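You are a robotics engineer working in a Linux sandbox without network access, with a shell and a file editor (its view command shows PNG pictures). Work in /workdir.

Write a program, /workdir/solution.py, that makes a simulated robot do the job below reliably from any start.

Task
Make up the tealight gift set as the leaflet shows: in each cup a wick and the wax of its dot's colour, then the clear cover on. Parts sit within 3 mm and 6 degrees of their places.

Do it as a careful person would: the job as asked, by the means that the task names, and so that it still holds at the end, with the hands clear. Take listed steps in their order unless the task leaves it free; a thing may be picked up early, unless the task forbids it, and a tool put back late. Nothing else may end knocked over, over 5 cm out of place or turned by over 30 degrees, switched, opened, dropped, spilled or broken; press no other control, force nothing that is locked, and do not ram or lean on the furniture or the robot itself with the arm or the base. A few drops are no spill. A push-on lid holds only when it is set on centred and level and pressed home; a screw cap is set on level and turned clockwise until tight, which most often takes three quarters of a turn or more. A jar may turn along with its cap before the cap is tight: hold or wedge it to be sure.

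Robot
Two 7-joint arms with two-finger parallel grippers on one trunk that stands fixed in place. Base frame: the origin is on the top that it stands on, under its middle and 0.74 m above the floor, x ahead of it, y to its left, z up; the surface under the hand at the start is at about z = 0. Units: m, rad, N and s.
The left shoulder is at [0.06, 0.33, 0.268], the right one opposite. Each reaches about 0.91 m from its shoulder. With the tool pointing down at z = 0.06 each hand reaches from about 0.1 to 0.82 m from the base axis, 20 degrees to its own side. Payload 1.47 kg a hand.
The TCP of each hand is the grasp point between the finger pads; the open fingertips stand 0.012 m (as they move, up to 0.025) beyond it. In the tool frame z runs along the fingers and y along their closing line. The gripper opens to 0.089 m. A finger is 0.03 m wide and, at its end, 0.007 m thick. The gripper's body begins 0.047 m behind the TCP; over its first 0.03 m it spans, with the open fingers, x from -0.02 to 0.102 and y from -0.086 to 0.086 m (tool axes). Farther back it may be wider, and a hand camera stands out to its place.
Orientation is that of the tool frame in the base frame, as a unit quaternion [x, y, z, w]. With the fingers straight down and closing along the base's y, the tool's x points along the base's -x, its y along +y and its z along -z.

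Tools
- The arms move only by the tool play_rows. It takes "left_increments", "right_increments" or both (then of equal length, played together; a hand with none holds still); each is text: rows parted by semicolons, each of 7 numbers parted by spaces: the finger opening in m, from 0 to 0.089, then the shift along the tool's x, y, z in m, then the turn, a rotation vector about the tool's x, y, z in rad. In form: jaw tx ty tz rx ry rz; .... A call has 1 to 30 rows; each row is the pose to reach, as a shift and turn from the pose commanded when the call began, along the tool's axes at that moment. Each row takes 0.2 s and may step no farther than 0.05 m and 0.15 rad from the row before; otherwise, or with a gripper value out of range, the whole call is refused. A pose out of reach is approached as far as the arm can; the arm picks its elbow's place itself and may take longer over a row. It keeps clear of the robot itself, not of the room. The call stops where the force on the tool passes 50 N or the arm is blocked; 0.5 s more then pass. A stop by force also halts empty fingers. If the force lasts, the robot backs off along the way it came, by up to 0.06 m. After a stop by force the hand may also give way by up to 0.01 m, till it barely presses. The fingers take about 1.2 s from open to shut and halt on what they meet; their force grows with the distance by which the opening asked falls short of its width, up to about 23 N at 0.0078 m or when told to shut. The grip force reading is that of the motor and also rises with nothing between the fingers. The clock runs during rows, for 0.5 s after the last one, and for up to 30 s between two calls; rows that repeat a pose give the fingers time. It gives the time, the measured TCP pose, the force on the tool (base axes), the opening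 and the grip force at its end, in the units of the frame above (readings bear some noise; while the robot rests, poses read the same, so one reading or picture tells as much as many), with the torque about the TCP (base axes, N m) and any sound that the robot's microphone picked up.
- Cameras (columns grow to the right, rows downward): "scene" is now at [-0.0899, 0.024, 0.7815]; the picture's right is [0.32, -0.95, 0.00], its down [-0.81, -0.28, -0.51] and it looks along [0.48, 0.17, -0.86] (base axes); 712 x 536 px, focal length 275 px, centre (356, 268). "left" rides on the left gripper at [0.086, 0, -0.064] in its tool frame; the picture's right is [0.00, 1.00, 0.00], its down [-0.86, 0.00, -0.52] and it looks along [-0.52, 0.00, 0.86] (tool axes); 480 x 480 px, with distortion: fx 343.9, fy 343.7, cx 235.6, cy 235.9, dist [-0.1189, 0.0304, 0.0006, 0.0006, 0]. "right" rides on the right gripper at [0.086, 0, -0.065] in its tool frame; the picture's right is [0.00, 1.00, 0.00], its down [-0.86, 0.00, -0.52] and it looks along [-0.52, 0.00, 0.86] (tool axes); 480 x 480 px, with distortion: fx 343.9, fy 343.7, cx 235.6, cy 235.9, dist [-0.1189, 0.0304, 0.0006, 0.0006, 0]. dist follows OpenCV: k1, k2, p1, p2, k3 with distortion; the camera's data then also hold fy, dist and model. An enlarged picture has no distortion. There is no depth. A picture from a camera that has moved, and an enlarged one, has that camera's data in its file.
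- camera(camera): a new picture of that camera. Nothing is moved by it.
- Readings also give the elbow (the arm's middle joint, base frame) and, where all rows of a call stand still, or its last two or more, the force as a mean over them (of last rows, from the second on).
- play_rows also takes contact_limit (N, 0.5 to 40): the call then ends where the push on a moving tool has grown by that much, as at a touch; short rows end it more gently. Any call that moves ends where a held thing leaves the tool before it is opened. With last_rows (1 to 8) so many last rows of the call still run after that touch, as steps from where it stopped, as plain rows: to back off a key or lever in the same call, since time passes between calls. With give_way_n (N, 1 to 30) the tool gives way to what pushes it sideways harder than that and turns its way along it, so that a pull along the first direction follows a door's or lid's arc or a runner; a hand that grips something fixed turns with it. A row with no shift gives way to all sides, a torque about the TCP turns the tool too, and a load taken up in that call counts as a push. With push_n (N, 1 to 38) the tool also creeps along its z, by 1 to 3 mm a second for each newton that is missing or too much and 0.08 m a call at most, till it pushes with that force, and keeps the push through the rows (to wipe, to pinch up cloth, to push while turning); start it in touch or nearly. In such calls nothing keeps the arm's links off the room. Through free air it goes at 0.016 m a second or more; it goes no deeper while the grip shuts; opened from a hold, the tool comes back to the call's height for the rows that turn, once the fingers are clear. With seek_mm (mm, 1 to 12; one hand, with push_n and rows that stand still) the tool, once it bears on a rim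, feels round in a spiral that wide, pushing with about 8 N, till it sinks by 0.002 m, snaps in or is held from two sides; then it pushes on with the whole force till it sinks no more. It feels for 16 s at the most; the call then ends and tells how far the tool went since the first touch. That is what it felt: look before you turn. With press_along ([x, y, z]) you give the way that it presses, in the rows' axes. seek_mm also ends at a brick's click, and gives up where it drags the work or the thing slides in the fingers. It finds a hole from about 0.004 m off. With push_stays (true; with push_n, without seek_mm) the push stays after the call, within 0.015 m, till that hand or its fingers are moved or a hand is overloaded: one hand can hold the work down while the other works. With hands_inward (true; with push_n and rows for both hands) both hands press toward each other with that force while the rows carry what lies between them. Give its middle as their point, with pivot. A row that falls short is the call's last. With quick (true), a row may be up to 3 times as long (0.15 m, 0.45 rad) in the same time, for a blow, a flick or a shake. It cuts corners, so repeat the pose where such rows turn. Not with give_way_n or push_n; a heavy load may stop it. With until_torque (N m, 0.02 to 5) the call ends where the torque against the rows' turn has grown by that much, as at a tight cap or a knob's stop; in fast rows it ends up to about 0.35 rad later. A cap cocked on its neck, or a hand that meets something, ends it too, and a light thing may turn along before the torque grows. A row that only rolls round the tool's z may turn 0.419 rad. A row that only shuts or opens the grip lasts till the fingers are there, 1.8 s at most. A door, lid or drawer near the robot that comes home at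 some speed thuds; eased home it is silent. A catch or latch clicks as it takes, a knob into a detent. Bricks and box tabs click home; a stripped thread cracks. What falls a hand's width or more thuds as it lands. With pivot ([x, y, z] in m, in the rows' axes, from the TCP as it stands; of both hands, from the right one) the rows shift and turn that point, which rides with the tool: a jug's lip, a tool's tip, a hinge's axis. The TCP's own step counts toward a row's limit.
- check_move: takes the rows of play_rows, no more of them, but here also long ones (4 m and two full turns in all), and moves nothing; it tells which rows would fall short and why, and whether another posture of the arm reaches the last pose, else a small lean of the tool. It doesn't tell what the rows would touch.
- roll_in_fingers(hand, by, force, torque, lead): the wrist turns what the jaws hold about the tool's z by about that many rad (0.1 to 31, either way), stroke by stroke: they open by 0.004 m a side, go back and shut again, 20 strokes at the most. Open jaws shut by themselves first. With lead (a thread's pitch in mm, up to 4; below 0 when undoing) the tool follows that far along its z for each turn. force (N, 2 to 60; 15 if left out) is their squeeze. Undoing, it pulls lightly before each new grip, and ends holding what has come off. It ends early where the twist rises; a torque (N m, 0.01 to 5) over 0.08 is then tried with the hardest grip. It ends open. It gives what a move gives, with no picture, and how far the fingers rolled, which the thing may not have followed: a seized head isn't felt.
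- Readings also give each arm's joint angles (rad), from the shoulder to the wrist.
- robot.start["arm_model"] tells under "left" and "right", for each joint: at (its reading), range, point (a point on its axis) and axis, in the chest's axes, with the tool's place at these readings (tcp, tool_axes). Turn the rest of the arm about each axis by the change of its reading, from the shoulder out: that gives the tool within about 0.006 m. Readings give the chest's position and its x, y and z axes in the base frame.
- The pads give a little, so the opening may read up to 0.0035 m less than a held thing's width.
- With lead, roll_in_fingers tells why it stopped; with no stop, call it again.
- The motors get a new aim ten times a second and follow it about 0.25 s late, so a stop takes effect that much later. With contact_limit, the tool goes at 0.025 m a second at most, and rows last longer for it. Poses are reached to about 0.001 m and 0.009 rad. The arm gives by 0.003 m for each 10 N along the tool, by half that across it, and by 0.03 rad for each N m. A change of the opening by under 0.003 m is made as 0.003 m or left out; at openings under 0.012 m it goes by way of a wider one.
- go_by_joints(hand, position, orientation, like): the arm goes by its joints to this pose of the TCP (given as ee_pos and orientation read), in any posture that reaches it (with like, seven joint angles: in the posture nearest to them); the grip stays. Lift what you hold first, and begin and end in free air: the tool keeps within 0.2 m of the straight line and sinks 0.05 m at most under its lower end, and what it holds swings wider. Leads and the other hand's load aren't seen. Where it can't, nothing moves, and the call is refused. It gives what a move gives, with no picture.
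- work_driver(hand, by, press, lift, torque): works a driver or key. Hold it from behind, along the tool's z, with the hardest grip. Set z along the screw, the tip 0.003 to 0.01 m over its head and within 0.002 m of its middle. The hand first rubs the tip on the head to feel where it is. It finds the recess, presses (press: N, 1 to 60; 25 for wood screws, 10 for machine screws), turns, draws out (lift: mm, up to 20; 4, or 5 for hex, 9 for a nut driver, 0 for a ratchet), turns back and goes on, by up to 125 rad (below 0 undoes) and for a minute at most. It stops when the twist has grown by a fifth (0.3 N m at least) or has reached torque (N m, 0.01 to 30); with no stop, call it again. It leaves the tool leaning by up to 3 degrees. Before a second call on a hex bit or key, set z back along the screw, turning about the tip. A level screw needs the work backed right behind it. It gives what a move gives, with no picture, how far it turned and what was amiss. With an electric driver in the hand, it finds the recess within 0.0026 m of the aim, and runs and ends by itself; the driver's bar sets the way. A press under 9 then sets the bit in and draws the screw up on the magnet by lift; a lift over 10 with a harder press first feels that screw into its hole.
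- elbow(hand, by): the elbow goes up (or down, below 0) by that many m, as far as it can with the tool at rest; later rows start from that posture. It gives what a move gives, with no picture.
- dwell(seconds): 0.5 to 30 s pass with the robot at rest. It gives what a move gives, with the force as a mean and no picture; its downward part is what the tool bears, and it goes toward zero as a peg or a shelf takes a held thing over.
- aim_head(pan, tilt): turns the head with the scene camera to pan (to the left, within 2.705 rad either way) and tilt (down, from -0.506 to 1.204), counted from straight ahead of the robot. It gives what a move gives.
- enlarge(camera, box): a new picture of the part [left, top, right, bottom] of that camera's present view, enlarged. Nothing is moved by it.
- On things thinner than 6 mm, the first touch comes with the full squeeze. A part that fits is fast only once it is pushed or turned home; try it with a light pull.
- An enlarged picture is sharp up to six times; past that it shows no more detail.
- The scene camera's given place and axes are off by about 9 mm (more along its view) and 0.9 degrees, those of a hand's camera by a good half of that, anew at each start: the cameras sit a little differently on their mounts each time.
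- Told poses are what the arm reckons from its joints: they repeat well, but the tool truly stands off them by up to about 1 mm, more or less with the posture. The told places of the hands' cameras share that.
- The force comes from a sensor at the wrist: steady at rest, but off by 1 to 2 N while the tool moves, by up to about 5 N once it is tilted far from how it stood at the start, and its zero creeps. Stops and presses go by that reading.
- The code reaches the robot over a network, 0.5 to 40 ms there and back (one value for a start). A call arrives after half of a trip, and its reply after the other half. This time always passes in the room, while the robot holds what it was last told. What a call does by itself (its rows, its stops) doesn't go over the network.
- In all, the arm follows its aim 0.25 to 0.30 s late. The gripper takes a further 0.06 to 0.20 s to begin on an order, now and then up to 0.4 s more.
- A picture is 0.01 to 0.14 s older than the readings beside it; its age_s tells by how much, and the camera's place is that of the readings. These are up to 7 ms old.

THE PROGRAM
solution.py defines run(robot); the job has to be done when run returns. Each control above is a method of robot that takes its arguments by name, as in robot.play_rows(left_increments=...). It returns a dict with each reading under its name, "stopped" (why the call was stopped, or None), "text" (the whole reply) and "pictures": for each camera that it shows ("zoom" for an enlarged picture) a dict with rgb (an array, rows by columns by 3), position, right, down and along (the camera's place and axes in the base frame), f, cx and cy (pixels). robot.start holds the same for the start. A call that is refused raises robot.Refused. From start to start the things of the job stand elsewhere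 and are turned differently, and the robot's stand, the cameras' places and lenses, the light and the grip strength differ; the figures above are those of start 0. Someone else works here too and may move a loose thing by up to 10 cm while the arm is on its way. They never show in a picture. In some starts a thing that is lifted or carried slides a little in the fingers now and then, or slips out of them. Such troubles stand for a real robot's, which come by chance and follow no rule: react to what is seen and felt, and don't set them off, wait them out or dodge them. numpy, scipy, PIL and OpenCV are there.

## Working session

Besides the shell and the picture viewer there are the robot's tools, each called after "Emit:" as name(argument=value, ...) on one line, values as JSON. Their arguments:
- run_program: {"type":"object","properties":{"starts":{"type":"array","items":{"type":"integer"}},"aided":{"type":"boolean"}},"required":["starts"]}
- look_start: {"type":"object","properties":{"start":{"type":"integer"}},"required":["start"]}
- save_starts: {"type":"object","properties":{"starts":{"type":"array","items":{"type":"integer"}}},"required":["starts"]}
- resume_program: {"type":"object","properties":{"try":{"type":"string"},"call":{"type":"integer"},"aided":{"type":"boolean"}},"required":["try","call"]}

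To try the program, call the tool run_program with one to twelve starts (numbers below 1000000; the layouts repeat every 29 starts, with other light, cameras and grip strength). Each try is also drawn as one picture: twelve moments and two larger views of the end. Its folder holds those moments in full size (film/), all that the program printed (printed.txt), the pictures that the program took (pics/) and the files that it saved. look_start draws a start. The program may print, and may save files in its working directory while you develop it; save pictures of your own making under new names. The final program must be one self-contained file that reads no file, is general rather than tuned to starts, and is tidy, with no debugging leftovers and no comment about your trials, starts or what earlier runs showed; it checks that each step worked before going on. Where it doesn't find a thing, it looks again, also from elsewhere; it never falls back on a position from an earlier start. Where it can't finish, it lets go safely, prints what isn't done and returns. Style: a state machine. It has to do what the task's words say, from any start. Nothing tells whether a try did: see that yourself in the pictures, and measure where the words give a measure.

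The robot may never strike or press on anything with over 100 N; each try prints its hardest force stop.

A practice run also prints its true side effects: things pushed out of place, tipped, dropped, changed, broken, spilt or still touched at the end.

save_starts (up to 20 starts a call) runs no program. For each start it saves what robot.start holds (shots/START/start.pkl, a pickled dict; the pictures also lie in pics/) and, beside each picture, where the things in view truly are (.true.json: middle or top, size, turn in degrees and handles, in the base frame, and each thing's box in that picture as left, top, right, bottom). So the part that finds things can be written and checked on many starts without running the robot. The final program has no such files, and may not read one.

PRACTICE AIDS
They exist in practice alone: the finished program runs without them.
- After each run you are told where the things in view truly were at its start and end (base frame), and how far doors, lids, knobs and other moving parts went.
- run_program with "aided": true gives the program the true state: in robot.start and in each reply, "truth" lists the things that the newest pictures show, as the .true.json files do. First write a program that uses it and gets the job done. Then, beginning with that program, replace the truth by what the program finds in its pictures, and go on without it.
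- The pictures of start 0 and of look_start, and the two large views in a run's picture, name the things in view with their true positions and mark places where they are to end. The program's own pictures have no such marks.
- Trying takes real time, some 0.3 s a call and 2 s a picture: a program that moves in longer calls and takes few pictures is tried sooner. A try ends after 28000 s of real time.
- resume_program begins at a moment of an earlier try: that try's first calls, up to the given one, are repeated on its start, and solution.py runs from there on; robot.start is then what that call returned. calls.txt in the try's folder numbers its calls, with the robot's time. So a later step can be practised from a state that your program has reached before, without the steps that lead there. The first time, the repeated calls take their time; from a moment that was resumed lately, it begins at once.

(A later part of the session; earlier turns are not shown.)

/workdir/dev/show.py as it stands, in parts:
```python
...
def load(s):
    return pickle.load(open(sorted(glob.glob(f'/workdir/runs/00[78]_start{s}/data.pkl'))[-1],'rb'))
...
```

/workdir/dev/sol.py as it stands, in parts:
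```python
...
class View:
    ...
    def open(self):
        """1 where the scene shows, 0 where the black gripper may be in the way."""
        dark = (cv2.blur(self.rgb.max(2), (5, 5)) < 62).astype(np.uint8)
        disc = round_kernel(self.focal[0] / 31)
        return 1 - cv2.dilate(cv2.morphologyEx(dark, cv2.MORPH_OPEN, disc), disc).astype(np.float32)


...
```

```bash
cd /workdir && cut -c1-300 runs/010_start21/log.txt | tail -n +231 | grep -v '^left_' | head -90; ls runs/010_start21; cat runs/010_start21/printed.txt | tail -30
```

```text
   #535 play_rows stop: stopped in row 16 (left hand): the force on the tool changed by as much as was asked; the commanded pose now lies on the row's lin [] p [0.2322, 0.2884, 0.061] F [-0.3, -0.8, 0.8] w 0.0353 
   inserted [ 0.0004 -0.0006 -0.0002] 
[verify] ('wax', 1) call 538 clock 865 real 1113 cpu 168
   verify 0.723 <cream [226.5 288.   30.5] up[0.03 0.   1.  ] t2 s0.41 err[ 0.5 -1.  -0.5] t0> [-0.0006 -0.0002 -0.0007] 0.034 
[locate] ('wax', 2) call 546 clock 874 real 1121 cpu 169
   located <purple [211.4  -9.   21. ] up[0. 0. 1.] t0 s0.99 err[ 1.4 -1.   0. ] t0> 
[grasp] ('wax', 2) call 550 clock 887 real 1131 cpu 169
   pick [ 0.2114 -0.009   0.0519] [ 0.  0. -1.] 0.044 <purple [ 0.   0.  30.9] up[ 0.  0. -1.] t180 s0.99> 
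   shift [ 0.0003 -0.0003  0.    ] 0.808 
[carry] ('wax', 2) call 560 clock 902 real 1145 cpu 172
   holder [ 0.2517  0.2883  0.0216 -0.0004] 0.857 [([0.251, 0.284, 0.012], 1.0)]
   held <purple [ 0.3  0.  31. ] up[ 0.  0. -1.] t180 s0.99> <purple [ 2.8 -0.  25.7] up[-0.02  0.   -1.  ] t179 s0.70> world <purple [277.7 289.   91.9] up[-0. -0.  1.] t0 s0.99 err[-2.3  2.  -0.1] t0><purple [275.2 288.9  97.2] up[0.02 0.   1.  ] t1 s0.70 err[-4.8  1.9  5.2] t0>
[insert] ('wax', 2) call 565 clock 909 real 1154 cpu 172
   #569 play_rows stop: stopped in row 3 (left hand): the force on the tool changed by as much as was asked; the commanded pose now lies on the row's line [] p [0.2789, 0.2871, 0.0973] F [-0.3, -0.7, 1.4] w 0.036 
   inserted [ 0.0012 -0.0002  0.0403] 
  !! SETBACK the part doesn't go in w 0.036
[recover] ('wax', 2) call 569 clock 914 real 1161 cpu 172
[survey] ('wax', 2) call 571 clock 917 real 1163 cpu 172
   holder [ 0.2527  0.2883  0.0218 -0.0002] [0.672, 0.674] [([0.251, 0.284, 0.012], 1.0)]
[take_stock] ('wax', 2) call 596 clock 941 real 1195 cpu 174
      <cover [352.  -35.7  32. ] up[0. 0. 1.] t0 s0.81 err[ 1.  -0.7  0. ] t0>
      <teal [328.7 117.7  12. ] up[0. 0. 1.] t0 s0.91 err[ 1.7 -1.3  0. ] t0>
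[carry] ('wax', 2) call 596 clock 941 real 1203 cpu 181
   holder [0.2522 0.2885 0.0214 0.0003] 0.861 [([0.251, 0.284, 0.012], 1.0)]
   held <purple [ 2.8 -0.  25.7] up[-0.02  0.   -1.  ] t179 s0.70> <purple [-0.6 -1.3 28. ] up[-0.05  0.02 -1.  ] t177 s0.68> world <purple [277.6 288.   91.6] up[0. 0. 1.] t0 s0.70 err[-5.4  2.   5.6] t0><purple [281.  286.8  89.4] up[0.04 0.02 1.  ] t2 s0.68 err[-2.   0.8  3.4] t0>
[insert] ('wax', 2) call 600 clock 954 real 1216 cpu 182
   #604 play_rows stop: stopped in row 11 (left hand): the force on the tool changed by as much as was asked; the commanded pose now lies on the row's lin [] p [0.2743, 0.2877, 0.078] F [0.1, -0.7, 0.9] w 0.036 
   inserted [ 0.0004 -0.0003  0.0183] 
  !! SETBACK the part doesn't go in w 0.036
[recover] ('wax', 2) call 604 clock 961 real 1225 cpu 182
[survey] ('wax', 2) call 606 clock 963 real 1228 cpu 182
   holder [0.2526 0.2882 0.022  0.    ] [0.768] [([0.251, 0.284, 0.012], 1.0)]
[take_stock] ('wax', 2) call 630 clock 987 real 1260 cpu 183
      <cover [352.5 -36.7  32. ] up[0. 0. 1.] t0 s0.81 err[ 1.5 -1.7  0. ] t0>
      <teal [328.3 117.8  12. ] up[0. 0. 1.] t0 s0.84 err[ 1.3 -1.2  0. ] t0>
[carry] ('wax', 2) call 630 clock 987 real 1268 cpu 191
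   holder [ 0.2526  0.2888  0.0205 -0.0001] 0.752 [([0.251, 0.284, 0.012], 1.0)]
   held <purple [-0.6 -1.3 28. ] up[-0.05  0.02 -1.  ] t177 s0.68> <purple [-1.1 -0.9 30.3] up[-0. -0. -1.] t180 s0.99> world <purple [278.2 289.3  91.8] up[0. 0. 1.] t0 s0.68 err[ 2.2 -0.7  1.8] t3><purple [277.5 288.9  89.6] up[0.05 0.03 1.  ] t3 s0.99 err[ 1.5 -1.1 -0.4] t3>
[insert] ('wax', 2) call 633 clock 997 real 1279 cpu 192
   #637 play_rows stop: stopped in row 17 (left hand): the force on the tool changed by as much as was asked; the commanded pose now lies on the row's lin [] p [0.2814, 0.2899, 0.0618] F [-0.4, -1.0, 1.1] w 0.036 
   inserted [0.0003 0.0001 0.0001] 
[verify] ('wax', 2) call 640 clock 1009 real 1292 cpu 192
   verify 0.759 <purple [277.9 289.   30.4] up[0.05 0.06 1.  ] t5 s0.36 err[ 0.9 -1.  -0.6] t0> [-0.0006 -0.001  -0.0004] 0.079 
[locate] ('wax', 3) call 646 clock 1015 real 1298 cpu 193
   located <teal [327.8 117.9  12. ] up[0. 0. 1.] t0 s0.99 err[ 0.8 -1.1  0. ] t0> 
[grasp] ('wax', 3) call 651 clock 1024 real 1306 cpu 193
   pick [0.3278 0.1179 0.0429] [ 0.  0. -1.] 0.034 <teal [ 0.   0.  30.9] up[ 0.  0. -1.] t180 s0.99> 
   shift [ 0.0002 -0.0006  0.    ] 0.830 
[carry] ('wax', 3) call 662 clock 1039 real 1320 cpu 195
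   holder [ 0.2519  0.2885  0.0212 -0.0001] 0.909 [([0.251, 0.284, 0.012], 1.0)]
   held <teal [-0.6  0.  31.2] up[ 0.  0. -1.] t180 s0.99> <teal [-3.7 -2.6 31.3] up[ 0.01  0.01 -1.  ] t179 s1.00> world <teal [329.1 290.4  91.8] up[0. 0. 1.] t0 s0.99 err[-1.9  1.4 -0.2] t0><teal [332.2 287.8  91.7] up[-0.01  0.01  1.  ] t1 s1.00 err[ 1.2 -1.2 -0.3] t0>
[insert] ('wax', 3) call 666 clock 1043 real 1327 cpu 195
   #670 play_rows stop: stopped in row 16 (left hand): the force on the tool changed by as much as was asked; the commanded pose now lies on the row's lin [] p [0.3231, 0.2903, 0.0622] F [-0.4, -0.7, 0.9] w 0.036 
   inserted [-0.0001 -0.0005 -0.0007] 
[verify] ('wax', 3) call 673 clock 1055 real 1339 cpu 195
   verify 0.746 <teal [327.4 289.9  29.6] up[ 0.04 -0.06  1.  ] t4 s0.42 err[ 0.4 -0.1 -1.4] t0> [-0.0016  0.0005 -0.001 ] 0.076 
[locate] ('cover', None) call 679 clock 1062 real 1347 cpu 196
   located <cover [352.  -36.2  32. ] up[0. 0. 1.] t0 s0.79 err[ 1.  -1.2  0. ] t0> 
[grasp] ('cover', None) call 683 clock 1069 real 1353 cpu 197
   pick [ 0.352  -0.0392  0.0582] [-0.0012  0.1494 -0.9888] 0.044 <cover [ 1.  -0.  26.3] up[-0.15  0.   -0.99] t171 s0.79> 
   shift [0.0002 0.     0.    ] 0.683 
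[carry] ('cover', None) call 693 clock 1080 real 1364 cpu 197
   holder [0.2525 0.2887 0.0213 0.0003] 0.880 [([0.251, 0.284, 0.012], 1.0)]
   held <cover [ 0.7  0.  26.7] up[-0.15 -0.   -0.99] t171 s0.79> <cover [-1.3 -0.8 26.9] up[-0.14  0.01 -0.99] t172 s0.99> world <cover [250.7 359.2 103. ] up[-0.  0.  1.] t0 s0.79 err[ 1.7 -1.8 -0. ] t0><cover [248.7 360.  103. ] up[ 0.   -0.01  1.  ] t0 s0.99 err[-0.3 -1.   0. ] t0>
[insert] ('cover', None) call 697 clock 1083 real 1370 cpu 198
   #701 play_rows stop: stopped in row 7 (left hand): the force on the tool changed by as much as was asked; the commanded pose now lies on the row's line [] p [0.261, 0.2895, 0.0696] F [0.1, -0.8, 0.9] w 0.0532 
   inserted [ 0.0015 -0.0004  0.0035] 
   #702 play_rows stop: stopped in row 3 (left hand): it sank and bears again, or is held from two sides; the commanded pose is now the measured one [] p [0.2572, 0.288, 0.0653] F [-0.1, -1.9, 0.1] w 0.0532 clock: 1098.4
   sought [-0.0023 -0.0019 -0.0008] 
[verify] ('cover', None) call 705 clock 1102 real 1402 cpu 198
   verify 0.535 <cover [252.1 286.6  37.8] up[0.   0.04 1.  ] t2 s0.63 err[ 1.1 -1.4 -1.2] t0> [-0.0006 -0.0007 -0.0005] 0.037 
[finish] None call 711 clock 1109 real 1409 cpu 199
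calls.txt
data.pkl
film
film.png
log.txt
pics
printed.txt
solution.py
the cup at the cream dot: no such part is in sight
the cup at the purple dot: the move was stopped
the wick at the purple dot: the part doesn't go in
the wax at the purple dot: the part doesn't go in
the wax at the purple dot: the part doesn't go in
The gift set is made up.
calls 712 real 1410
```

```bash
cd /workdir && head -30 runs/010_start13/calls.txt | cut -c1-300; grep -n "stop:\|REFUSED\|SETBACK" runs/010_start13/log.txt | cut -c1-420 | head -50; echo; grep -n "stop:\|REFUSED\|SETBACK" runs/010_start24/log.txt | cut -c1-420 | head -60
```

```text
1 1.5 s elbow
2 3.2 s play_rows
3 4.9 s go_by_joints
4 5.9 s play_rows
5 7.5 s go_by_joints
6 9.2 s go_by_joints
7 10.9 s go_by_joints
8 11.9 s go_by_joints
9 12.7 s play_rows
10 13.6 s play_rows
11 13.6 s camera
12 14.6 s go_by_joints
13 16.5 s go_by_joints
14 18.2 s go_by_joints
15 18.2 s camera
16 19.4 s go_by_joints
17 20.9 s go_by_joints
18 21.9 s go_by_joints
19 21.9 s camera
20 23.1 s go_by_joints
21 25.1 s go_by_joints
22 27.0 s go_by_joints
23 27.0 s camera
24 28.3 s go_by_joints
25 29.6 s go_by_joints
26 30.8 s go_by_joints
27 30.8 s camera
28 32.0 s go_by_joints
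29 33.2 s go_by_joints
30 34.4 s go_by_joints
34:   #125 play_rows stop: stopped in row 5 (left hand): the force on the tool changed by as much as was asked; the commanded pose now lies on the row's line [] p [0.1405, 0.1628, 0.0551] F [0.2, 0.3, 0.4] w 0.0401 
36:   #126 play_rows stop: stopped in row 3 (left hand): it sank and bears again, or is held from two sides; the commanded pose is now the measured one [] p [0.1393, 0.1629, 0.051] F [0.3, 0.7, 1.7] w 0.0405 clock: 207.6
54:   #152 go_by_joints REFUSED it found no way there; nothing moved {'hand': 'left', 'position': [0.18856477556651935, 0.18315555410448142, 0.11609953435413317], 'like': [0.21659172975313012, -1.189077148389151, 0.7482064214504671, 3.0401275086366546, 0.7262201460488895, 1.2681156922926373, 0.5499999999999998], 'orientation': [0.9914423962864606, 0.13052586768514496, -0.00221087998208987, 0.0002910678715081078]}
55:  !! SETBACK it found no way there; nothing moved w 0.0405
76:   #216 go_by_joints REFUSED it found no way there; nothing moved {'hand': 'left', 'position': [0.18838856374774524, 0.18336122858353474, 0.11609953435413316], 'like': [0.21715776258834651, -1.1909216032846262, 0.7478128239604356, 3.040842223403027, 0.7261256056318643, 1.2694461061838922, 0.5499999999999998], 'orientation': [0.9914423962864606, 0.13052586768514496, -0.00221087998208987, 0.0002910678715081078]}
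77:  !! SETBACK it found no way there; nothing moved w 0.0401
95:   #247 go_by_joints REFUSED it found no way there; nothing moved {'hand': 'left', 'position': [0.18853311581480958, 0.18404413311844697, 0.11609953435413317], 'like': [0.21854626847887815, -1.1912219138594007, 0.7439962316481363, 3.0424013921993636, 0.7227659780921254, 1.2688272672567482, 0.5499999999999998], 'orientation': [0.9914423962864606, 0.13052586768514496, -0.00221087998208987, 0.0002910678715081078]}
96:  !! SETBACK it found no way there; nothing moved w 0.0401
118:   #312 go_by_joints REFUSED it found no way there; nothing moved {'hand': 'left', 'position': [0.18787211947141755, 0.18457285883122365, 0.11609953435413314], 'like': [0.20651275035896077, -1.2056891287845422, 0.7553859869718451, 3.04255520922854, 0.7358362168298873, 1.281699264300956, 0.7999999999999998], 'orientation': [0.965923424651188, 0.2588184015855901, -0.0021539736164116743, 0.0005771554910354528]}
119:  !! SETBACK it found no way there; nothing moved w 0.0401
140:   #379 go_by_joints REFUSED it found no way there; nothing moved {'hand': 'left', 'position': [0.188705275707264, 0.18326504198006904, 0.11609953435413317], 'like': [0.230510033007171, -1.1806662859040684, 0.7350992240027132, 3.0424120844325695, 0.7122933806348399, 1.2593266479520109, 0.2999999999999998], 'orientation': [0.9999975136415086, -6.123218771181926e-17, -0.002229957578302772, -1.3654552052514364e-19]}
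141:  !! SETBACK it found no way there; nothing moved w 0.0401
151:   #441 go_by_joints stop: stopped (left hand): the force on the tool passed its limit at 56 N (the readings are from after the stop); the commanded pose is  [] p [0.6132, 0.4091, 0.3147] F [-1.9, -0.3, 0.0] w 0.0401 
152:  !! SETBACK the move was stopped w 0.0401
173:   #502 go_by_joints REFUSED it found no way there; nothing moved {'hand': 'left', 'position': [0.1879986597755092, 0.1843639993388514, 0.11609953435413314], 'like': [0.20597455113963292, -1.2042338902954275, 0.7559680090010161, 3.041888582822818, 0.736161069841553, 1.2807046487686025, 0.7999999999999998], 'orientation': [0.965923424651188, 0.2588184015855901, -0.0021539736164116743, 0.0005771554910354528]}
174:  !! SETBACK it found no way there; nothing moved w 0.0401
181:   #540 go_by_joints stop: stopped (left hand): the held thing left the tool; the commanded pose is now the measured one [] p [0.1773, 0.5224, 0.2473] F [0.6, 0.2, 0.4] w 0.0348 
182:  !! SETBACK the move was stopped w 0.0348
210:   #606 play_rows stop: stopped in row 6 (left hand): the force on the tool changed by as much as was asked; the commanded pose now lies on the row's line [] p [0.1922, 0.1843, 0.0561] F [0.5, 0.7, 0.2] w 0.0401 
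223:   #642 play_rows stop: stopped in row 3 (left hand): the force on the tool changed by as much as was asked; the commanded pose now lies on the row's line [] p [0.2357, 0.197, 0.0593] F [0.3, 0.1, 0.4] w 0.0405 
225:   #643 play_rows stop: None [] p [0.2259, 0.1987, 0.05] F [7.4, -2.9, 8.1] w 0.0401 clock: 1133.5
237:  !! SETBACK no such part is in sight w 0.0887
254:  !! SETBACK no such part is in sight w 0.0887
272:  !! SETBACK no such part is in sight w 0.0887
289:  !! SETBACK no such part is in sight w 0.0887
307:  !! SETBACK no such part is in sight w 0.0887
323:  !! SETBACK no such part is in sight w 0.0887
341:  !! SETBACK no such part is in sight w 0.0887
360:  !! SETBACK no such part is in sight w 0.0887
378:  !! SETBACK no such part is in sight w 0.0887

5:  !! SETBACK the holder and its dots don't read clearly w 0.0888
10:  !! SETBACK the holder and its dots don't read clearly w 0.0888
40:  !! SETBACK the fingers missed the part w 0.0356
69:   #245 play_rows stop: stopped in row 6 (left hand): the force on the tool changed by as much as was asked; the commanded pose now lies on the row's line [] p [0.2503, 0.2891, 0.0552] F [-1.0, -1.9, 0.0] w 0.04 
118:   #371 play_rows stop: stopped in row 4 (left hand): the force on the tool changed by as much as was asked; the commanded pose now lies on the row's line [] p [0.2486, 0.2914, 0.0743] F [0.1, -0.9, -0.5] w 0.0024 
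120:  !! SETBACK the part doesn't go in w 0.0024
138:   #406 play_rows stop: stopped in row 5 (left hand): the force on the tool changed by as much as was asked; the commanded pose now lies on the row's line [] p [0.2503, 0.2913, 0.0711] F [0.1, -1.0, 0.3] w 0.0024 
151:   #440 play_rows stop: stopped in row 5 (left hand): the force on the tool changed by as much as was asked; the commanded pose now lies on the row's line [] p [0.3007, 0.2948, 0.0706] F [0.1, -1.1, -0.2] w 0.0024 
159:   #461 go_by_joints stop: stopped (left hand): the force on the tool passed its limit at 50 N (the readings are from after the stop); the commanded pose is  [] p [0.1903, 0.6292, 0.1054] F [0.1, -1.1, 0.8] w 0.014 
160:  !! SETBACK the move was stopped w 0.014
181:   #521 play_rows stop: stopped in row 8 (left hand): the force on the tool changed by as much as was asked; the commanded pose now lies on the row's line [] p [0.3367, 0.4729, 0.0472] F [0.2, -1.8, 0.1] w 0.0024 
192:   #548 play_rows stop: stopped in row 5 (left hand): the force on the tool changed by as much as was asked; the commanded pose now lies on the row's line [] p [0.3506, 0.2992, 0.071] F [0.1, -0.6, -0.1] w 0.0024 
204:   #579 play_rows stop: stopped in row 8 (left hand): the force on the tool changed by as much as was asked; the commanded pose now lies on the row's line [] p [0.3229, 0.5026, 0.0392] F [-0.1, -1.7, 0.3] w 0.0024 
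210:   #596 go_by_joints REFUSED it found no way there; nothing moved {'hand': 'left', 'position': [0.29652693922164014, 0.461340254871819, 0.06080585370524631], 'like': [0.2144122182645644, 0.6568352944454435, 0.23718840168821553, 3.1005219513401223, 1.2045865263500324, -1.288027239085615, 0.5999999999999996], 'orientation': [0.7687653884090861, 0.4283392348837833, 0.4148468637555467, -0.2311435854087]}
211:  !! SETBACK it found no way there; nothing moved w 0.0148
226:   #634 go_by_joints REFUSED it found no way there; nothing moved {'hand': 'left', 'position': [0.2974515144278464, 0.462681248577035, 0.06289479064807892], 'like': [0.16819069049274218, 0.5885137096759118, 0.2523475617812781, 3.123763024365229, 1.1682579839621623, -1.2537982537432484, 0.5499999999999998], 'orientation': [0.7785664575010933, 0.4275517213206854, 0.4026637147678939, -0.22112378808992394]}
227:  !! SETBACK it found no way there; nothing moved w 0.0148
242:   #674 go_by_joints REFUSED it found no way there; nothing moved {'hand': 'left', 'position': [0.2975434644148016, 0.4619723462080572, 0.062363092069305875], 'like': [0.15196464915087135, 0.606585076778096, 0.27196723545722556, 3.1131739898571236, 1.1835838166151997, -1.2716099517140407, 0.5499999999999998], 'orientation': [0.775597156271631, 0.42935564771709206, 0.4048223518875685, -0.22410185712977335]}
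243:  !! SETBACK it found no way there; nothing moved w 0.0144
258:   #716 go_by_joints REFUSED it found no way there; nothing moved {'hand': 'left', 'position': [0.2968581660227646, 0.46036983355259353, 0.06097947861058679], 'like': [0.25712867589698485, 0.6369275315628413, 0.21741183721649257, 3.101435900159692, 1.21947768611358, -1.2510000486802983, 0.5999999999999996], 'orientation': [0.7692627001521621, 0.42993657070034713, 0.41257637246165535, -0.23058660025121025]}
259:  !! SETBACK it found no way there; nothing moved w 0.0148
274:   #762 go_by_joints REFUSED it found no way there; nothing moved {'hand': 'left', 'position': [0.29729081379809463, 0.46056211434852234, 0.060871940372160024], 'like': [0.26279248126786786, 0.6394386760281725, 0.21428013688750341, 3.0965982444782374, 1.2259741950934326, -1.2486637345629426, 0.5999999999999996], 'orientation': [0.7677583203423474, 0.4310843591849462, 0.4133404653808734, -0.23208424438105443]}
275:  !! SETBACK it found no way there; nothing moved w 0.0144
290:   #800 go_by_joints REFUSED it found no way there; nothing moved {'hand': 'left', 'position': [0.29740763301522366, 0.4620162910224807, 0.06148114751099124], 'like': [0.265844395813705, 0.6190616624689358, 0.1909029287925234, 3.116499689255272, 1.1845441266749885, -1.2393743301887739, 0.5999999999999996], 'orientation': [0.7740225890225251, 0.4262608946352945, 0.4101022809057012, -0.22584685205582783]}
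291:  !! SETBACK it found no way there; nothing moved w 0.0148
306:   #837 go_by_joints stop: stopped (left hand): the force on the tool passed its limit at 58 N (the readings are from after the stop); the commanded pose is  [] p [0.305, 0.6019, 0.0365] F [-0.6, -3.3, 4.0] w 0.016 
307:  !! SETBACK the move was stopped w 0.016
323:   #881 play_rows stop: stopped in row 2 (left hand): the force on the tool changed by as much as was asked; the commanded pose now lies on the row's line [] p [0.3107, 0.501, 0.0366] F [2.5, 0.9, 1.0] w 0.014 
327:   #888 go_by_joints REFUSED it found no way there; nothing moved {'hand': 'left', 'position': [0.5255533728728621, 0.38471766642577565, 0.41863793419543416], 'like': [-0.10863045203172883, -0.5712119136183716, -0.0860038560576067, 2.406221197555276, 0.6883651162882882, 0.5219841868367634, -0.30900000000000016], 'orientation': [0.8756483401486218, 0.15879890246903217, 0.41337234512703747, 0.19273348762933715]}
328:  !! SETBACK it found no way there; nothing moved w 0.0024
331:   #889 go_by_joints REFUSED it found no way there; nothing moved {'hand': 'left', 'position': [0.5430429813549391, 0.5576738314416347, 0.32589240160776967], 'like': [-0.4450527325598309, -0.22069741400114667, -0.07363823924339608, 2.2636037469275205, 0.8007227273531982, 0.5327461912891704, -1.7145], 'orientation': [0.8803582076569402, -0.27475804038177437, 0.373212895459215, -0.10094345010735462]}
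332:  !! SETBACK it found no way there; nothing moved w 0.0024
336:   #890 go_by_joints REFUSED it found no way there; nothing moved {'hand': 'left', 'position': [0.5154786762409084, 0.3879648979083648, 0.37361064155679014], 'like': [-0.10600945848740953, -0.5843563378190222, -0.07139699609618824, 2.5187137958961205, 0.6779944820281526, 0.43500119055611, -0.62175], 'orientation': [0.8992409823844496, 0.031155051697816804, 0.42322408274445505, 0.10619036744955257]}
337:  !! SETBACK it found no way there; nothing moved w 0.0024
338:  !! SETBACK it found no way there; nothing moved w 0.0024
342:   #891 go_by_joints REFUSED it found no way there; nothing moved {'hand': 'left', 'position': [0.5154786762409084, 0.3879648979083648, 0.37361064155679014], 'like': [-0.10600945848740953, -0.5843563378190222, -0.07139699609618824, 2.5187137958961205, 0.6779944820281526, 0.43500119055611, -0.62175], 'orientation': [0.8992409823844496, 0.031155051697816804, 0.42322408274445505, 0.10619036744955257]}
343:  !! SETBACK it found no way there; nothing moved w 0.0024
344:  !! SETBACK it found no way there; nothing moved w 0.0024
```

```bash
cd /workdir && ls -t dev | head -80; ls runs; sed -n 150,162p runs/010_start24/log.txt | cut -c1-400; sed -n 139,153p runs/010_start13/log.txt | cut -c1-300
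```

```text
sol.py
m.png
scene28.pkl
scene27.pkl
scene25.pkl
scene24.pkl
scene22.pkl
scene21.pkl
scene15.pkl
scene13.pkl
scene11.pkl
scene10.pkl
scene9.pkl
scene1.pkl
tplan.py
spy.py
src_bak1
m1.png
tr.py
tw3.py
tw.py
tg.py
tw2.py
tf.py
th.py
dbg.py
tp.py
cal.pkl
m2.png
x1.py
tc2.py
tc.py
build.py
t5.py
show.py
collect.py
t4.py
kin.py
t3.py
t2.py
t1.py
vis.py
base.py
m3.png
mont.py
summ.py
003_start0
004_start0
005_start0
006_start0
007_start10
007_start5
008_start1
008_start10
008_start11
008_start13
008_start15
008_start21
008_start22
008_start24
008_start25
008_start27
008_start28
008_start9
009_start20
009_start8
010_start13
010_start20
010_start21
010_start22
010_start24
010_start8
[insert] ('wick', 2) call 436 clock 668 real 838 cpu 138
   #440 play_rows stop: stopped in row 5 (left hand): the force on the tool changed by as much as was asked; the commanded pose now lies on the row's line [] p [0.3007, 0.2948, 0.0706] F [0.1, -1.1, -0.2] w 0.0024 
   inserted [0.     0.0004 0.0006] 
[verify] ('wick', 2) call 443 clock 678 real 847 cpu 138
   verify 0.828 <wick [297.9 294.   39.7] up[-0.01  0.02  1.  ] t1 s0.33 err[-1.1  1.   1.7] t9> [-0.0007 -0.0005  0.0012] 0.022 
[locate] ('wick', 1) call 449 clock 685 real 853 cpu 139
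   located <wick [210.9 627.9  19.4] up[-0.13  0.6   0.79] t38 s0.78 err[0.9 0.9 1.4] t42> 
[grasp] ('wick', 1) call 456 clock 696 real 861 cpu 139
   pick [0.2009 0.6217 0.0455] [ 0.3027 -0.0605 -0.9512] 0.554 <wick [-8.   0.  27.4] up[-0.56  0.   -0.83] t146 s0.78> 
   #461 go_by_joints stop: stopped (left hand): the force on the tool passed its limit at 50 N (the readings are from after the stop); the commanded pose is  [] p [0.1903, 0.6292, 0.1054] F [0.1, -1.1, 0.8] w 0.014 
  !! SETBACK the move was stopped w 0.014
[recover] ('wick', 1) call 461 clock 713 real 878 cpu 143
[survey] ('wick', 1) call 463 clock 715 real 885 cpu 143
[carry] ('cup', 1) call 377 clock 663 real 1010 cpu 170
   #379 go_by_joints REFUSED it found no way there; nothing moved {'hand': 'left', 'position': [0.188705275707264, 0.18326504198006904, 0.11609953435413317], 'like': [0.230510033007171, -1.1806662859040684, 0.7350992240027132, 3.0424120844325695, 0.7122933806348399, 1.2593266479520109, 0.29999999999
  !! SETBACK it found no way there; nothing moved w 0.0401
[recover] ('cup', 1) call 379 clock 667 real 1015 cpu 170
[survey] ('cup', 1) call 379 clock 667 real 1015 cpu 170
   holder [ 0.2111  0.1895  0.3161 -0.0001] [0.673, 0.681] [([0.212, 0.186, 0.012], 18.0)]
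[take_stock] ('cup', 1) call 406 clock 692 real 1056 cpu 171
   close look <wick [164.2 568.4  14.4] up[-0.04  0.91  0.41] t66 s0.62 err[ 0.2 -4.6 -0.6] t64> [<wick [164.  568.6  14.4] up[-0.05  0.91  0.41] t66 s0.84 err[ 0.  -4.4 -0.6] t64>, <wick [164.1 568.7  14.5] up[-0.05  0.91  0.41] t65 s0.84 err[ 0.1 -4.3 -0.5] t64>, <wick [164.2 571.4  14.1] up[0.06 
   close look <wick [257.1 574.2  17.3] up[-0.19  0.77  0.61] t53 s0.62 err[ 1.1 -1.8 -0.7] t48> [<wick [257.7 572.8  17.1] up[-0.17  0.79  0.59] t54 s0.79 err[ 1.7 -3.2 -0.9] t48>, <wick [256.9 572.9  17.4] up[-0.21  0.76  0.61] t52 s0.79 err[ 0.9 -3.1 -0.6] t48>, <wick [257.3 573.4  17.1] up[-0.18
   close look <wick [391.2 418.1  22.9] up[0. 0. 1.] t0 s0.60 err[ 0.2 -0.9  3.9] t0> [<wick [391.8 417.4  19. ] up[0. 0. 1.] t0 s0.45 err[ 0.8 -1.6  0. ] t0>, <wick [392.7 417.   19. ] up[0. 0. 1.] t0 s0.46 err[ 1.7 -2.   0. ] t0>, <wick [392.  417.3  19. ] up[0. 0. 1.] t0 s0.45 err[ 1.  -1.7  0. ]
   close look <wick [159.1 569.4   4.5] up[ 0.11 -0.98 -0.17] t100 s0.48 err[ -4.9  -3.6 -10.5] t64> [<wick [164.7 568.7  16.2] up[-0.02  0.85  0.53] t58 s0.80 err[ 0.7 -4.3  1.2] t64>, <wick [ 91.6 663.4  26.1] up[-0.13  0.8   0.59] t54 s0.46>, <wick [ 84.6 667.2  20.5] up[-0.09  0.79  0.6 ] t53 s0
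   close look <wick [168.1 569.6  27.3] up[ 0.4  -0.61  0.68] t47 s0.47 err[ 4.1 -3.4 12.3] t64> [<wick [164.7 569.1  15.2] up[0.01 0.89 0.46] t63 s0.82 err[ 0.7 -3.9  0.2] t64>, <wick [164.7 568.8  13.7] up[-0.03  0.93  0.36] t69 s0.85 err[ 0.7 -4.2 -1.3] t64>, <wick [256.1 576.6  13.6] up[-0.28  0
   #441 go_by_joints stop: stopped (left hand): the force on the tool passed its limit at 56 N (the readings are from after the stop); the commanded pose is  [] p [0.6132, 0.4091, 0.3147] F [-1.9, -0.3, 0.0] w 0.0401 
  !! SETBACK the move was stopped w 0.0401
[recover] ('cup', 1) call 441 clock 769 real 1182 cpu 197
```

```bash
cd /workdir && cat dev/collect.py | head -150; cat dev/dbg.py; cat dev/show.py; cat dev/tplan.py
```

```text
import numpy as np, cv2, pickle, time
from scipy.spatial.transform import Rotation as Rot
np.set_printoptions(precision=4, suppress=True, linewidth=200)
LOG=open('log.txt','w',buffering=1)
def down(yaw,tilt=0):
    return (Rot.from_euler('z',yaw)*Rot.from_euler('y',tilt)*Rot.from_quat([0,1,0,0])).as_matrix()
class Arm:
    def __init__(s,robot,h):
        s.r=robot; s.h=h; s.upd(robot.start); s.jaw=robot.start[h+'_grip_width']; s.cp=s.p.copy(); s.cR=s.R.copy()
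    def upd(s,o):
        s.o=o; s.p=np.array(o[s.h+'_ee_pos'],float); s.R=Rot.from_quat(o[s.h+'_orientation']).as_matrix()
    def rows(s,p,R,jaw,step=0.04,ang=0.13,hold=0):
        d=s.cR.T@(np.array(p)-s.cp); rv=Rot.from_matrix(s.cR.T@R).as_rotvec()
        n=int(max(1,np.ceil(np.linalg.norm(d)/step),np.ceil(np.linalg.norm(rv)/ang)))
        n=min(n,30-hold)
        L=[[jaw,*(d*(i+1)/n),*(rv*(i+1)/n)] for i in range(n)]
        L+= [L[-1]]*hold
        return ';'.join(' '.join('%.6f'%v for v in r) for r in L)
    def move(s,p=None,R=None,jaw=None,step=0.04,hold=0,**k):
        if R is None: R=s.cR
        if p is None: p=s.cp
        if jaw is not None: s.jaw=jaw
        o=s.r.play_rows(**{s.h+'_increments':s.rows(p,R,s.jaw,step,hold=hold)},**k); s.upd(o)
        print(s.h,np.array(p),'err mm',((s.p-p)*1000).round(1),'ang',(Rot.from_matrix(s.R@R.T).as_rotvec()*1000).round(1),o['stopped'],'F',o[s.h+'_wrist_force'],'w',o[s.h+'_grip_width'],o[s.h+'_grip_force'],'t',o['clock'],'j',o[s.h+'_joint angles'],file=LOG)
        if o['stopped'] or np.linalg.norm(s.p-p)>0.004: s.cp=s.p.copy(); s.cR=s.R.copy(); print(o['text'].split('clock')[0])
        else: s.cp=np.array(p,float); s.cR=R
        return o
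    def joints(s,p,R,like=None):
        k={} if like is None else dict(like=list(like))
        o=s.r.go_by_joints(hand=s.h,position=list(map(float,p)),orientation=list(map(float,Rot.from_matrix(R).as_quat())),**k); s.upd(o)
        s.cp=np.array(p,float); s.cR=R
        print(s.h,'J',np.array(p),'err mm',((s.p-p)*1000).round(1),'ang',(Rot.from_matrix(s.R@R.T).as_rotvec()*1000).round(1),o['stopped'],'t',o['clock'],'j',o[s.h+'_joint angles'],file=LOG)
    def shot(s,name,box=None,cam=None):
        cam=cam or s.h
        o=s.r.camera(camera=cam) if box is None else s.r.enlarge(camera=cam,box=box)
        p=o['pictures'][cam if box is None else 'zoom']
        cv2.imwrite(name+'.png',p['rgb'][...,::-1])
        pickle.dump(dict(pic=p,o=s.o,keys=list(o.keys()),truth=o.get('truth'),hand=s.h),open(name+'.pkl','wb'))
        return o
def aim(target,R,dist):
    c=np.array([0.086,0,-0.064]); a=np.array([-0.52,0,0.86]); a/=np.linalg.norm(a)
    return np.array(target)-R@(c+a*dist)
def rot(axis, angle):
    v = np.zeros(np.shape(angle) + (3,))
    v[..., "xyz".index(axis)] = angle
    return Rot.from_rotvec(v).as_matrix()
def wrap(a):
    return (a + np.pi) % (2 * np.pi) - np.pi
class Kin:
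    def __init__(self, start, hand):
        model = start["arm_model"][hand]
        chest = np.array(start["chest axes"]).T
        points = np.array(model["point"] + [model["tcp"]]) @ chest.T + start["chest position"]
        axes = np.array(model["axis"]) @ chest.T
        for i, angle in enumerate(model["at"]):
            back = Rot.from_rotvec(-angle * axes[i] / np.linalg.norm(axes[i])).as_matrix()
            points[i + 1:] = (points[i + 1:] - points[i]) @ back.T + points[i]
            axes[i + 1:] = axes[i + 1:] @ back.T
        self.shoulder = points[1]
        self.upper, self.fore, self.hand = np.diff(points[[1, 3, 5, 7]], axis=0) * [1, 0, 1]
        self.signs = np.sign(axes[:, 1] + axes[:, 2])
        self.limits = np.array(model["range"])
    def forward(self, q):
        t = np.atleast_2d(q) * self.signs
        upper = rot("z", t[:, 0]) @ rot("y", t[:, 1]) @ rot("z", t[:, 2])
        fore = upper @ rot("y", t[:, 3])
        hand = fore @ rot("z", t[:, 4]) @ rot("y", t[:, 5])
        elbow = self.shoulder + upper @ self.upper
        wrist = elbow + fore @ self.fore
        return wrist + hand @ self.hand, hand @ rot("z", t[:, 6] + np.pi), elbow, wrist
    def postures(self, p, R):
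        t7 = np.tile(np.linspace(-3, 3, 121), 2)
        hand = R @ rot("z", -t7 - np.pi)
        reach = np.einsum("nji,nj->ni", hand, self.shoulder - p + hand @ self.hand)
        a, b = np.linalg.norm(self.upper), np.linalg.norm(self.fore)
        with np.errstate(invalid="ignore"):
            t4 = np.arccos(((reach ** 2).sum(1) - a * a - b * b) / (2 * a * b))
            t4 += np.arctan2(self.upper[0], self.upper[2]) - np.arctan2(self.fore[0], self.fore[2])
            back = -(rot("y", -np.nan_to_num(t4)) @ self.upper + self.fore)
            t6 = np.repeat([1, -1], 121) * np.arccos(back[:, 2] / np.hypot(reach[:, 0], reach[:, 2]))
        t6 = wrap(t6 - np.arctan2(reach[:, 0], reach[:, 2]))
        real = np.isfinite(t4 + t6)
        t4, t6, t7, hand, reach, back = (v[real] for v in (t4, t6, t7, hand, reach, back))
        if not real.any():
            return np.zeros((0, 7))
        mid = np.einsum("nij,nj->ni", rot("y", t6), reach)
        t5 = wrap(np.arctan2(back[:, 1], back[:, 0]) - np.arctan2(mid[:, 1], mid[:, 0]))
        upper = hand @ rot("y", -t6) @ rot("z", -t5) @ rot("y", -t4)
        t1, t2 = np.arctan2(upper[:, 1, 2], upper[:, 0, 2]), np.arccos(np.clip(upper[:, 2, 2], -1, 1))
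        t3 = np.arctan2(upper[:, 2, 1], -upper[:, 2, 0])
        q = np.vstack([np.c_[t1, t2, t3, t4, t5, t6, t7],
                       np.c_[wrap(t1 + np.pi), -t2, wrap(t3 + np.pi), t4, t5, t6, t7]]) * self.signs
        return q[((q > self.limits[:, 0] + 0.02) & (q < self.limits[:, 1] - 0.02)).all(1)]
    def best(self, p, R, near=None):
        q = self.postures(p, R)
        if not len(q): return None
        room = np.minimum(q - self.limits[:, 0], self.limits[:, 1] - q)
        cost = q[:, 2] ** 2 + 0.5 * q[:, 4] ** 2 + 0.2*q[:,0]**2 + (0.03 / room).sum(1)
        return q[cost.argmin()]
def run(robot):
    t0=time.time()
    L=Arm(robot,'left'); R=Arm(robot,'right'); KL=Kin(robot.start,'left'); KR=Kin(robot.start,'right')
    things={}; data=[]
    def note(T):
        for t in T or []:
            if 'size' in t: things[(t['name'],tuple(t['centre']))]=t
    note(robot.start['truth'])
    def shot(tag,box=None,cam='left',extra=None):
        o=robot.camera(camera=cam) if box is None else robot.enlarge(camera=cam,box=box)
        note(o.get('truth'))
        data.append(dict(tag=tag,pic=o['pictures'][cam if box is None else 'zoom'],p=L.p,R=L.R,w=L.o['left_grip_width'],extra=extra))
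    def go(p,Rr):
        q=KL.best(p,Rr)
        if q is None: print('no ik',p); return False
        try: L.joints(p,Rr,q); return True
        except robot.Refused as e: print('refused',p,e); return False
    o=robot.elbow(hand='right',by=0.3); R.upd(o); R.cp=R.p; R.cR=R.R; print('ELBOW',o['stopped'],o['right_joint angles'],o['right_elbow'])
    R.move(R.cp+[-0.03,0,0.1])
    q=np.array([0.1,-0.6,0,1.6,0,0.9,np.clip(R.o['right_joint angles'][6],-2.5,2.5)]); f=KR.forward(q); R.joints(f[0][0],f[1][0],q)
    L.move([np.clip(L.cp[0],0.25,0.38),min(L.cp[1],0.65),0.33])
    cam=np.array([0.086,0,-0.064])
    for c in [(0.53,0.45,0.42),(0.53,0.2,0.42),(0.53,-0.05,0.42)]:
        Rr=down(np.pi/2,0.45)
        if go(c-Rr@cam,Rr): shot('high')
    for i,y in enumerate(np.linspace(-0.15,0.69,9)):
        Rr=down(np.pi/2,0.45); c=np.array([0.38-0.11*(i%2),y,0.29])
        if go(c-Rr@cam,Rr): shot('survey')
    H=[t for t in things.values() if t['name']=='tealight holder'][0]; c=np.array(H['centre'])+[0,0,0.008]
    for yaw,tilt,dist,off in [(4.4,0.5,0.2,0),(4.4,0.0,0.18,0),(3.14,0.1,0.18,0),(3.14,0.1,0.3,0.0),(3.14,0.1,0.22,0.07),(3.14,0.1,0.22,-0.07),(1.3,0.5,0.2,0),(1.3,0,0.18,0)]:
        Rr=down(yaw,tilt); p=aim(c,Rr,dist)+Rr[:,1]*off
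        d=p[:2]-[0.06,0.33]; r=np.linalg.norm(d)
        if r<0.19: p[:2]+=d/r*(0.19-r)
        if go(p,Rr): shot('cal')
    L.move(jaw=0.0); L.move(hold=3); shot('closed',[156,230,316,390]); L.move(jaw=0.04); L.move(hold=2); shot('half',[116,220,356,460]); L.move(jaw=0.089)
    leaf=[t for t in things.values() if 'leaflet' in t['name']][0]
    parts=[t for t in things.values() if t['name'] in('deep metal cup','pressed wax blank','waxed wick','clear cover')]
    parts.sort(key=lambda t:t['centre'][1])
    for t in parts:
        c=np.array(t['centre'])
        if t['name'] in('deep metal cup','pressed wax blank') and not t['tilt'] and hash(tuple(t['centre']))%3: continue
        n=0 if t['tilt'] or 'wick' in t['name'] else 1
        for yaw in ([1.2,2.4,4.9,3.8,0.6] if 'wick' not in t['name'] else [0.75,3.3,1.9]):
            Rr=down(yaw,0.0); p=aim(c,Rr,0.21 if 'cover' not in t['name'] else 0.23)
            d=p[:2]-[0.06,0.33]; r=np.linalg.norm(d)
            if r<0.19: p[:2]+=d/r*(0.19-r)
            pts=p+np.array([[0.102,0.02,-0.047],[0.102,-0.02,-0.047],[0,0.086,-0.03],[0,-0.086,-0.03],[0,0.06,0.012],[0,-0.06,0.012]])@Rr.T
            if any(abs(q[1]-leaf['centre'][1])<0.3 and q[0]>leaf['centre'][0]-0.0965-0.04+q[2]*0.5 for q in pts): continue
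            L.move([min(L.cp[0],0.42),L.cp[1],0.19])
            if not go(np.array([min(p[0],0.42),p[1],0.19]),Rr): continue
            L.move(p,Rr)
import sys,time,pickle; sys.path.insert(0,'/workdir/dev')
import show
from sol import *
np.set_printoptions(precision=4,suppress=True,linewidth=200)
def crop(v,centre,pts=(),half=0.04,img=None,size=240):
    c=v.project(np.array(centre)); h=half*v.scale(np.array(centre)); k=size/(2*h)
    M=np.array([[k,0,size/2-k*c[0]],[0,k,size/2-k*c[1]]])
    im=cv2.warpAffine(v.rgb if img is None else np.dstack([np.clip(img,0,255)]*3).astype(np.uint8),M,(size,size),flags=cv2.INTER_LINEAR)
    for P,col in pts:
        if len(P):
            for u in v.project(np.array(P))*k+M[:,2]:
                if (u>=0).all() and (u<size-1).all(): im[int(u[1]):int(u[1])+2,int(u[0]):int(u[0])+2]=col
    return im
def rimpts(p,v):
    a,b=rims(p.kind,p.foot[None],p.axes[None],v.place)
    return np.vstack([a[0][0] if p.kind=='cup' else a[0][a[2]],b[0][b[2]],[p.top]])
KINDS={'deep metal cup':'cup','pressed wax blank':'cream','waxed wick':'wick','clear cover':'cover'}
def curvepts(p,v):
    a=part_curves(p.kind,p.foot[None],p.axes[None],v.place); return a[0][a[2]]
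import sys,pickle,cv2,numpy as np,glob
def load(s):
    return pickle.load(open(sorted(glob.glob(f'/workdir/runs/00[78]_start{s}/data.pkl'))[-1],'rb'))
def mont(ims,n,out='/workdir/dev/m.png',size=None):
    if size: ims=[cv2.resize(i,(size,size),interpolation=cv2.INTER_AREA) for i in ims]
    H=max(i.shape[0] for i in ims); W=max(i.shape[1] for i in ims)
    ims=[cv2.copyMakeBorder(i,0,H-i.shape[0],0,W-i.shape[1],0) for i in ims]
    while len(ims)%n: ims.append(np.zeros_like(ims[0]))
    cv2.imwrite(out,np.vstack([np.hstack(ims[i:i+n]) for i in range(0,len(ims),n)])[...,::-1])
if __name__=='__main__':
    D=load(sys.argv[1]); tags=sys.argv[2].split(',')
    mont([d['pic']['rgb'] for d in D['data'] if d['tag'] in tags],int(sys.argv[3]),size=int(sys.argv[4]) if len(sys.argv)>4 else None)
import sys; sys.path.insert(0,'dev')
from dbg import *
import os
np.set_printoptions(precision=2)
C=pickle.load(open('dev/cal.pkl','rb'))
def scene_of(s):
    f=f'dev/scene{s}.pkl'; D=show.load(s); mount,h=C[s]
    V=[View(d['pic'],mount) for d in D['data'] if d['tag']=='survey']; VA=[View(d['pic'],mount) for d in D['data'] if d['tag'] in('part','survey')]
    if not os.path.exists(f):
        P=[]
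        for t in D['things']:
            k=KINDS.get(t['name'])
            if not k: continue
            c=np.array(t['centre'])
            if k=='cover': P.append((k,c-UP*0.023,rot('z',np.radians(t['yaw']))))
            elif not t['tilt']: P.append((k,c-UP*SIZES[k][1]/2,np.eye(3)))
            else:
                W=[View(d['pic'],mount) for d in D['data'] if d['tag']=='part' and d['extra']['centre']==t['centre']] or V
                if k=='wick': p=max((fit_wick(W,g) for g in wick_guesses(W,c[:2]+np.array([[-.035,-.035],[.035,.035]]),3,lambda p:p[...,0]<0)),key=lambda p:p.score-5*np.linalg.norm(p.middle-c))
                else: p=max((fit_round(W,kk,c[:2]) for kk in ([k] if k=='cup' else WAXES)),key=lambda p:p.score)
                p=settled(p); P.append((k,p.foot,p.axes))
        pickle.dump(P,open(f,'wb'))
    sc=Scene(np.r_[h,0]); sc.loose=[Part(*p) for p in pickle.load(open(f,'rb'))]
    for t in D['things']:
        pose=np.r_[t['centre'][:2],np.radians(t['yaw'])]
        if 'board' in t['name']: sc.boards.append((pose,t['size'][0]/2,t['size'][1]/2))
    T={n:[np.r_[t['centre'][:2],np.radians(t['yaw'])] for t in D['things'] if n in t['name']][0] for n in('leaflet','basket')}
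    ya=T['basket'].copy()
    sc.obstacles=[heap(T['leaflet']+[0.004,0,0],*np.add(LEAFLET,0.007),0,LEAFLET_TOP/LEAFLET[1],LEAFLET_TOP+0.01),heap(T['basket'],*np.add(BASKET,0.001),BASKET_RIM+0.002,1.3,BASKET_LOAD)]
    return D,sc
def gdesc(g): return f'lean{np.degrees(np.arctan2(g.up[0],-g.up[2])):.0f}'
if __name__=='__main__':
  for s in [int(a) for a in sys.argv[1:]] or C:
    D,sc=scene_of(s); pl=Planner(Kinematics(D['start'],'left'),sc); print('---',s,sc.holder,sc.free_spots()[:3].tolist())
    order=np.argsort(columns(placed(sc.holder,POCKETS)))
    for k,layer in (('cup','cup'),('wick','wick'),('cream','wax'),('cover','cover')):
        for i,p in zip(order,sorted([p for p in sc.loose if p.kind==k],key=lambda p:p.tilt)):
            t=time.time(); seat=Part(k,np.array([0 if k=='cover' else POCKET_X[i],0,SEAT_LEVEL[layer]])); sw=seat.out_of(*frame_of(sc.holder))
            pose=pl.picking(p,sw); line=f'{k} {(p.middle*1000).round()} t{np.degrees(p.tilt):.0f} '
            if pose.joints is not None:
                g=squeezed(p.into(pose.place,pose.axes)); sc.loose.remove(p)
                line+=f'pick tool{np.degrees(np.arccos(-pose.axes[2,2])):.0f} c{pose.cost:.1f} {gdesc(g)} top{(g.top*1000).round()} '
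                q=pl.seating(sw,g)
                if q.joints is None:
                    q=pl.setting_down(sc.free_spots(),g)
                    line+='NO RELAY' if q.joints is None else f'relay tool{np.degrees(np.arccos(-q.axes[2,2])):.0f} c{q.cost:.1f} tilt{np.degrees(g.out_of(q.place,q.axes).tilt):.0f}'
                else: line+=f'seat c{q.cost:.1f}'
            else: line+='NO PICK'; q=pose
            sc.seated[(layer,i)]=seat
            if p.tilt>0.1 or 'seat' not in line or q.cost>2.5 or pose.cost>1.5: print(line,round(time.time()-t,1),flush=True)
```

```bash
cd /workdir && python3 -c "
import pickle,numpy as np
np.set_printoptions(precision=3,suppress=True,linewidth=200)
D=pickle.load(open('runs/010_start13/data.pkl','rb'))
print(D['start']['arm_model']['left']['range'])
for d in D['data']:
    if 370<d['call']<470:
        print(d['state'],d['call'],[(p['p'].round(3).tolist(),p['R'][:,2].round(2).tolist(),p['R'][:,0].round(2).tolist()) for p in d['pics']][-4:])
print([ (t['name'],t['centre'],t['size'],t.get('yaw')) for t in D['start']['truth'] if 'size' in t and t['size'][0]>0.1])
"; sed -n 425,445p runs/010_start13/calls.txt
```

```text
[[-3.05433, 3.05433], [-2.02458, 2.05949], [-3.05433, 3.05433], [-0.05236, 3.15905], [-3.05433, 3.05433], [-1.65806, 3.10669], [-3.05433, 3.05433]]
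choose 377 []
carry 377 []
recover 379 []
survey 379 [([0.27, 0.45, 0.195], [-0.0, -0.43, -0.9], [0.0, -0.9, 0.43]), ([0.38, 0.55, 0.194], [0.0, -0.43, -0.9], [-0.0, -0.9, 0.43]), ([0.27, 0.65, 0.195], [0.01, -0.43, -0.9], [0.0, -0.9, 0.43]), ([0.38, 0.75, 0.195], [-0.0, -0.43, -0.9], [0.0, -0.9, 0.43])]
take_stock 406 [([0.177, 0.519, 0.111], [-0.0, 0.0, -1.0], [1.0, 0.0, -0.0]), ([0.185, 0.519, 0.134], [-0.0, 0.0, -1.0], [1.0, 0.0, -0.0]), ([0.183, 0.52, 0.135], [-0.3, 0.0, -0.96], [-0.96, 0.0, 0.3]), ([0.582, 0.432, 0.211], [-0.0, 0.0, -1.0], [0.0, 1.0, 0.0])]
recover 441 []
survey 441 [([0.38, 0.15, 0.196], [-0.0, 0.44, -0.9], [-0.0, 0.9, 0.44]), ([0.27, 0.05, 0.196], [0.0, 0.44, -0.9], [-0.0, 0.9, 0.44]), ([0.38, -0.049, 0.195], [0.0, 0.44, -0.9], [0.0, 0.9, 0.44]), ([0.27, -0.149, 0.195], [0.0, 0.44, -0.9], [0.0, 0.9, 0.44])]
take_stock 463 [([0.376, 0.41, 0.126], [0.0, 0.0, -1.0], [-0.86, -0.51, -0.0]), ([0.382, 0.434, 0.126], [-0.0, -0.0, -1.0], [-0.5, 0.87, -0.0]), ([0.394, 0.521, 0.13], [0.0, 0.29, -0.96], [-0.0, 0.96, 0.29]), ([0.394, 0.518, 0.129], [0.0, -0.0, -1.0], [-0.0, -1.0, -0.0])]
[('tealight holder', [0.212, 0.187, 0.012], [0.22, 0.074, 0.024], 18.0), ('clear cover', [0.35, -0.077, 0.032], [0.209, 0.053, 0.046], -88.0), ('gift set leaflet', [0.532, 0.15, 0.133], [0.42, 0.193, 0.265], -94.0), ('folded teal t-shirt', [0.329, -0.379, 0.029], [0.286, 0.372, 0.02], -89.0), ('folded teal t-shirt', [0.346, -0.374, 0.009], [0.286, 0.372, 0.02], -91.0), ('cup board', [0.264, 0.448, 0.005], [0.22, 0.22, 0.009], -87.0)]
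425 753.0 s go_by_joints
426 753.0 s camera
427 755.2 s go_by_joints
428 755.2 s camera
429 758.0 s go_by_joints
430 760.6 s go_by_joints
431 760.6 s camera
432 763.2 s go_by_joints
433 765.5 s go_by_joints
434 765.5 s camera
435 767.5 s go_by_joints
436 769.4 s go_by_joints
437 770.8 s go_by_joints
438 772.2 s go_by_joints
439 774.0 s go_by_joints
440 774.0 s camera
441 775.3 s go_by_joints
442 776.6 s go_by_joints
443 777.8 s go_by_joints
444 777.8 s camera
445 779.4 s go_by_joints
```

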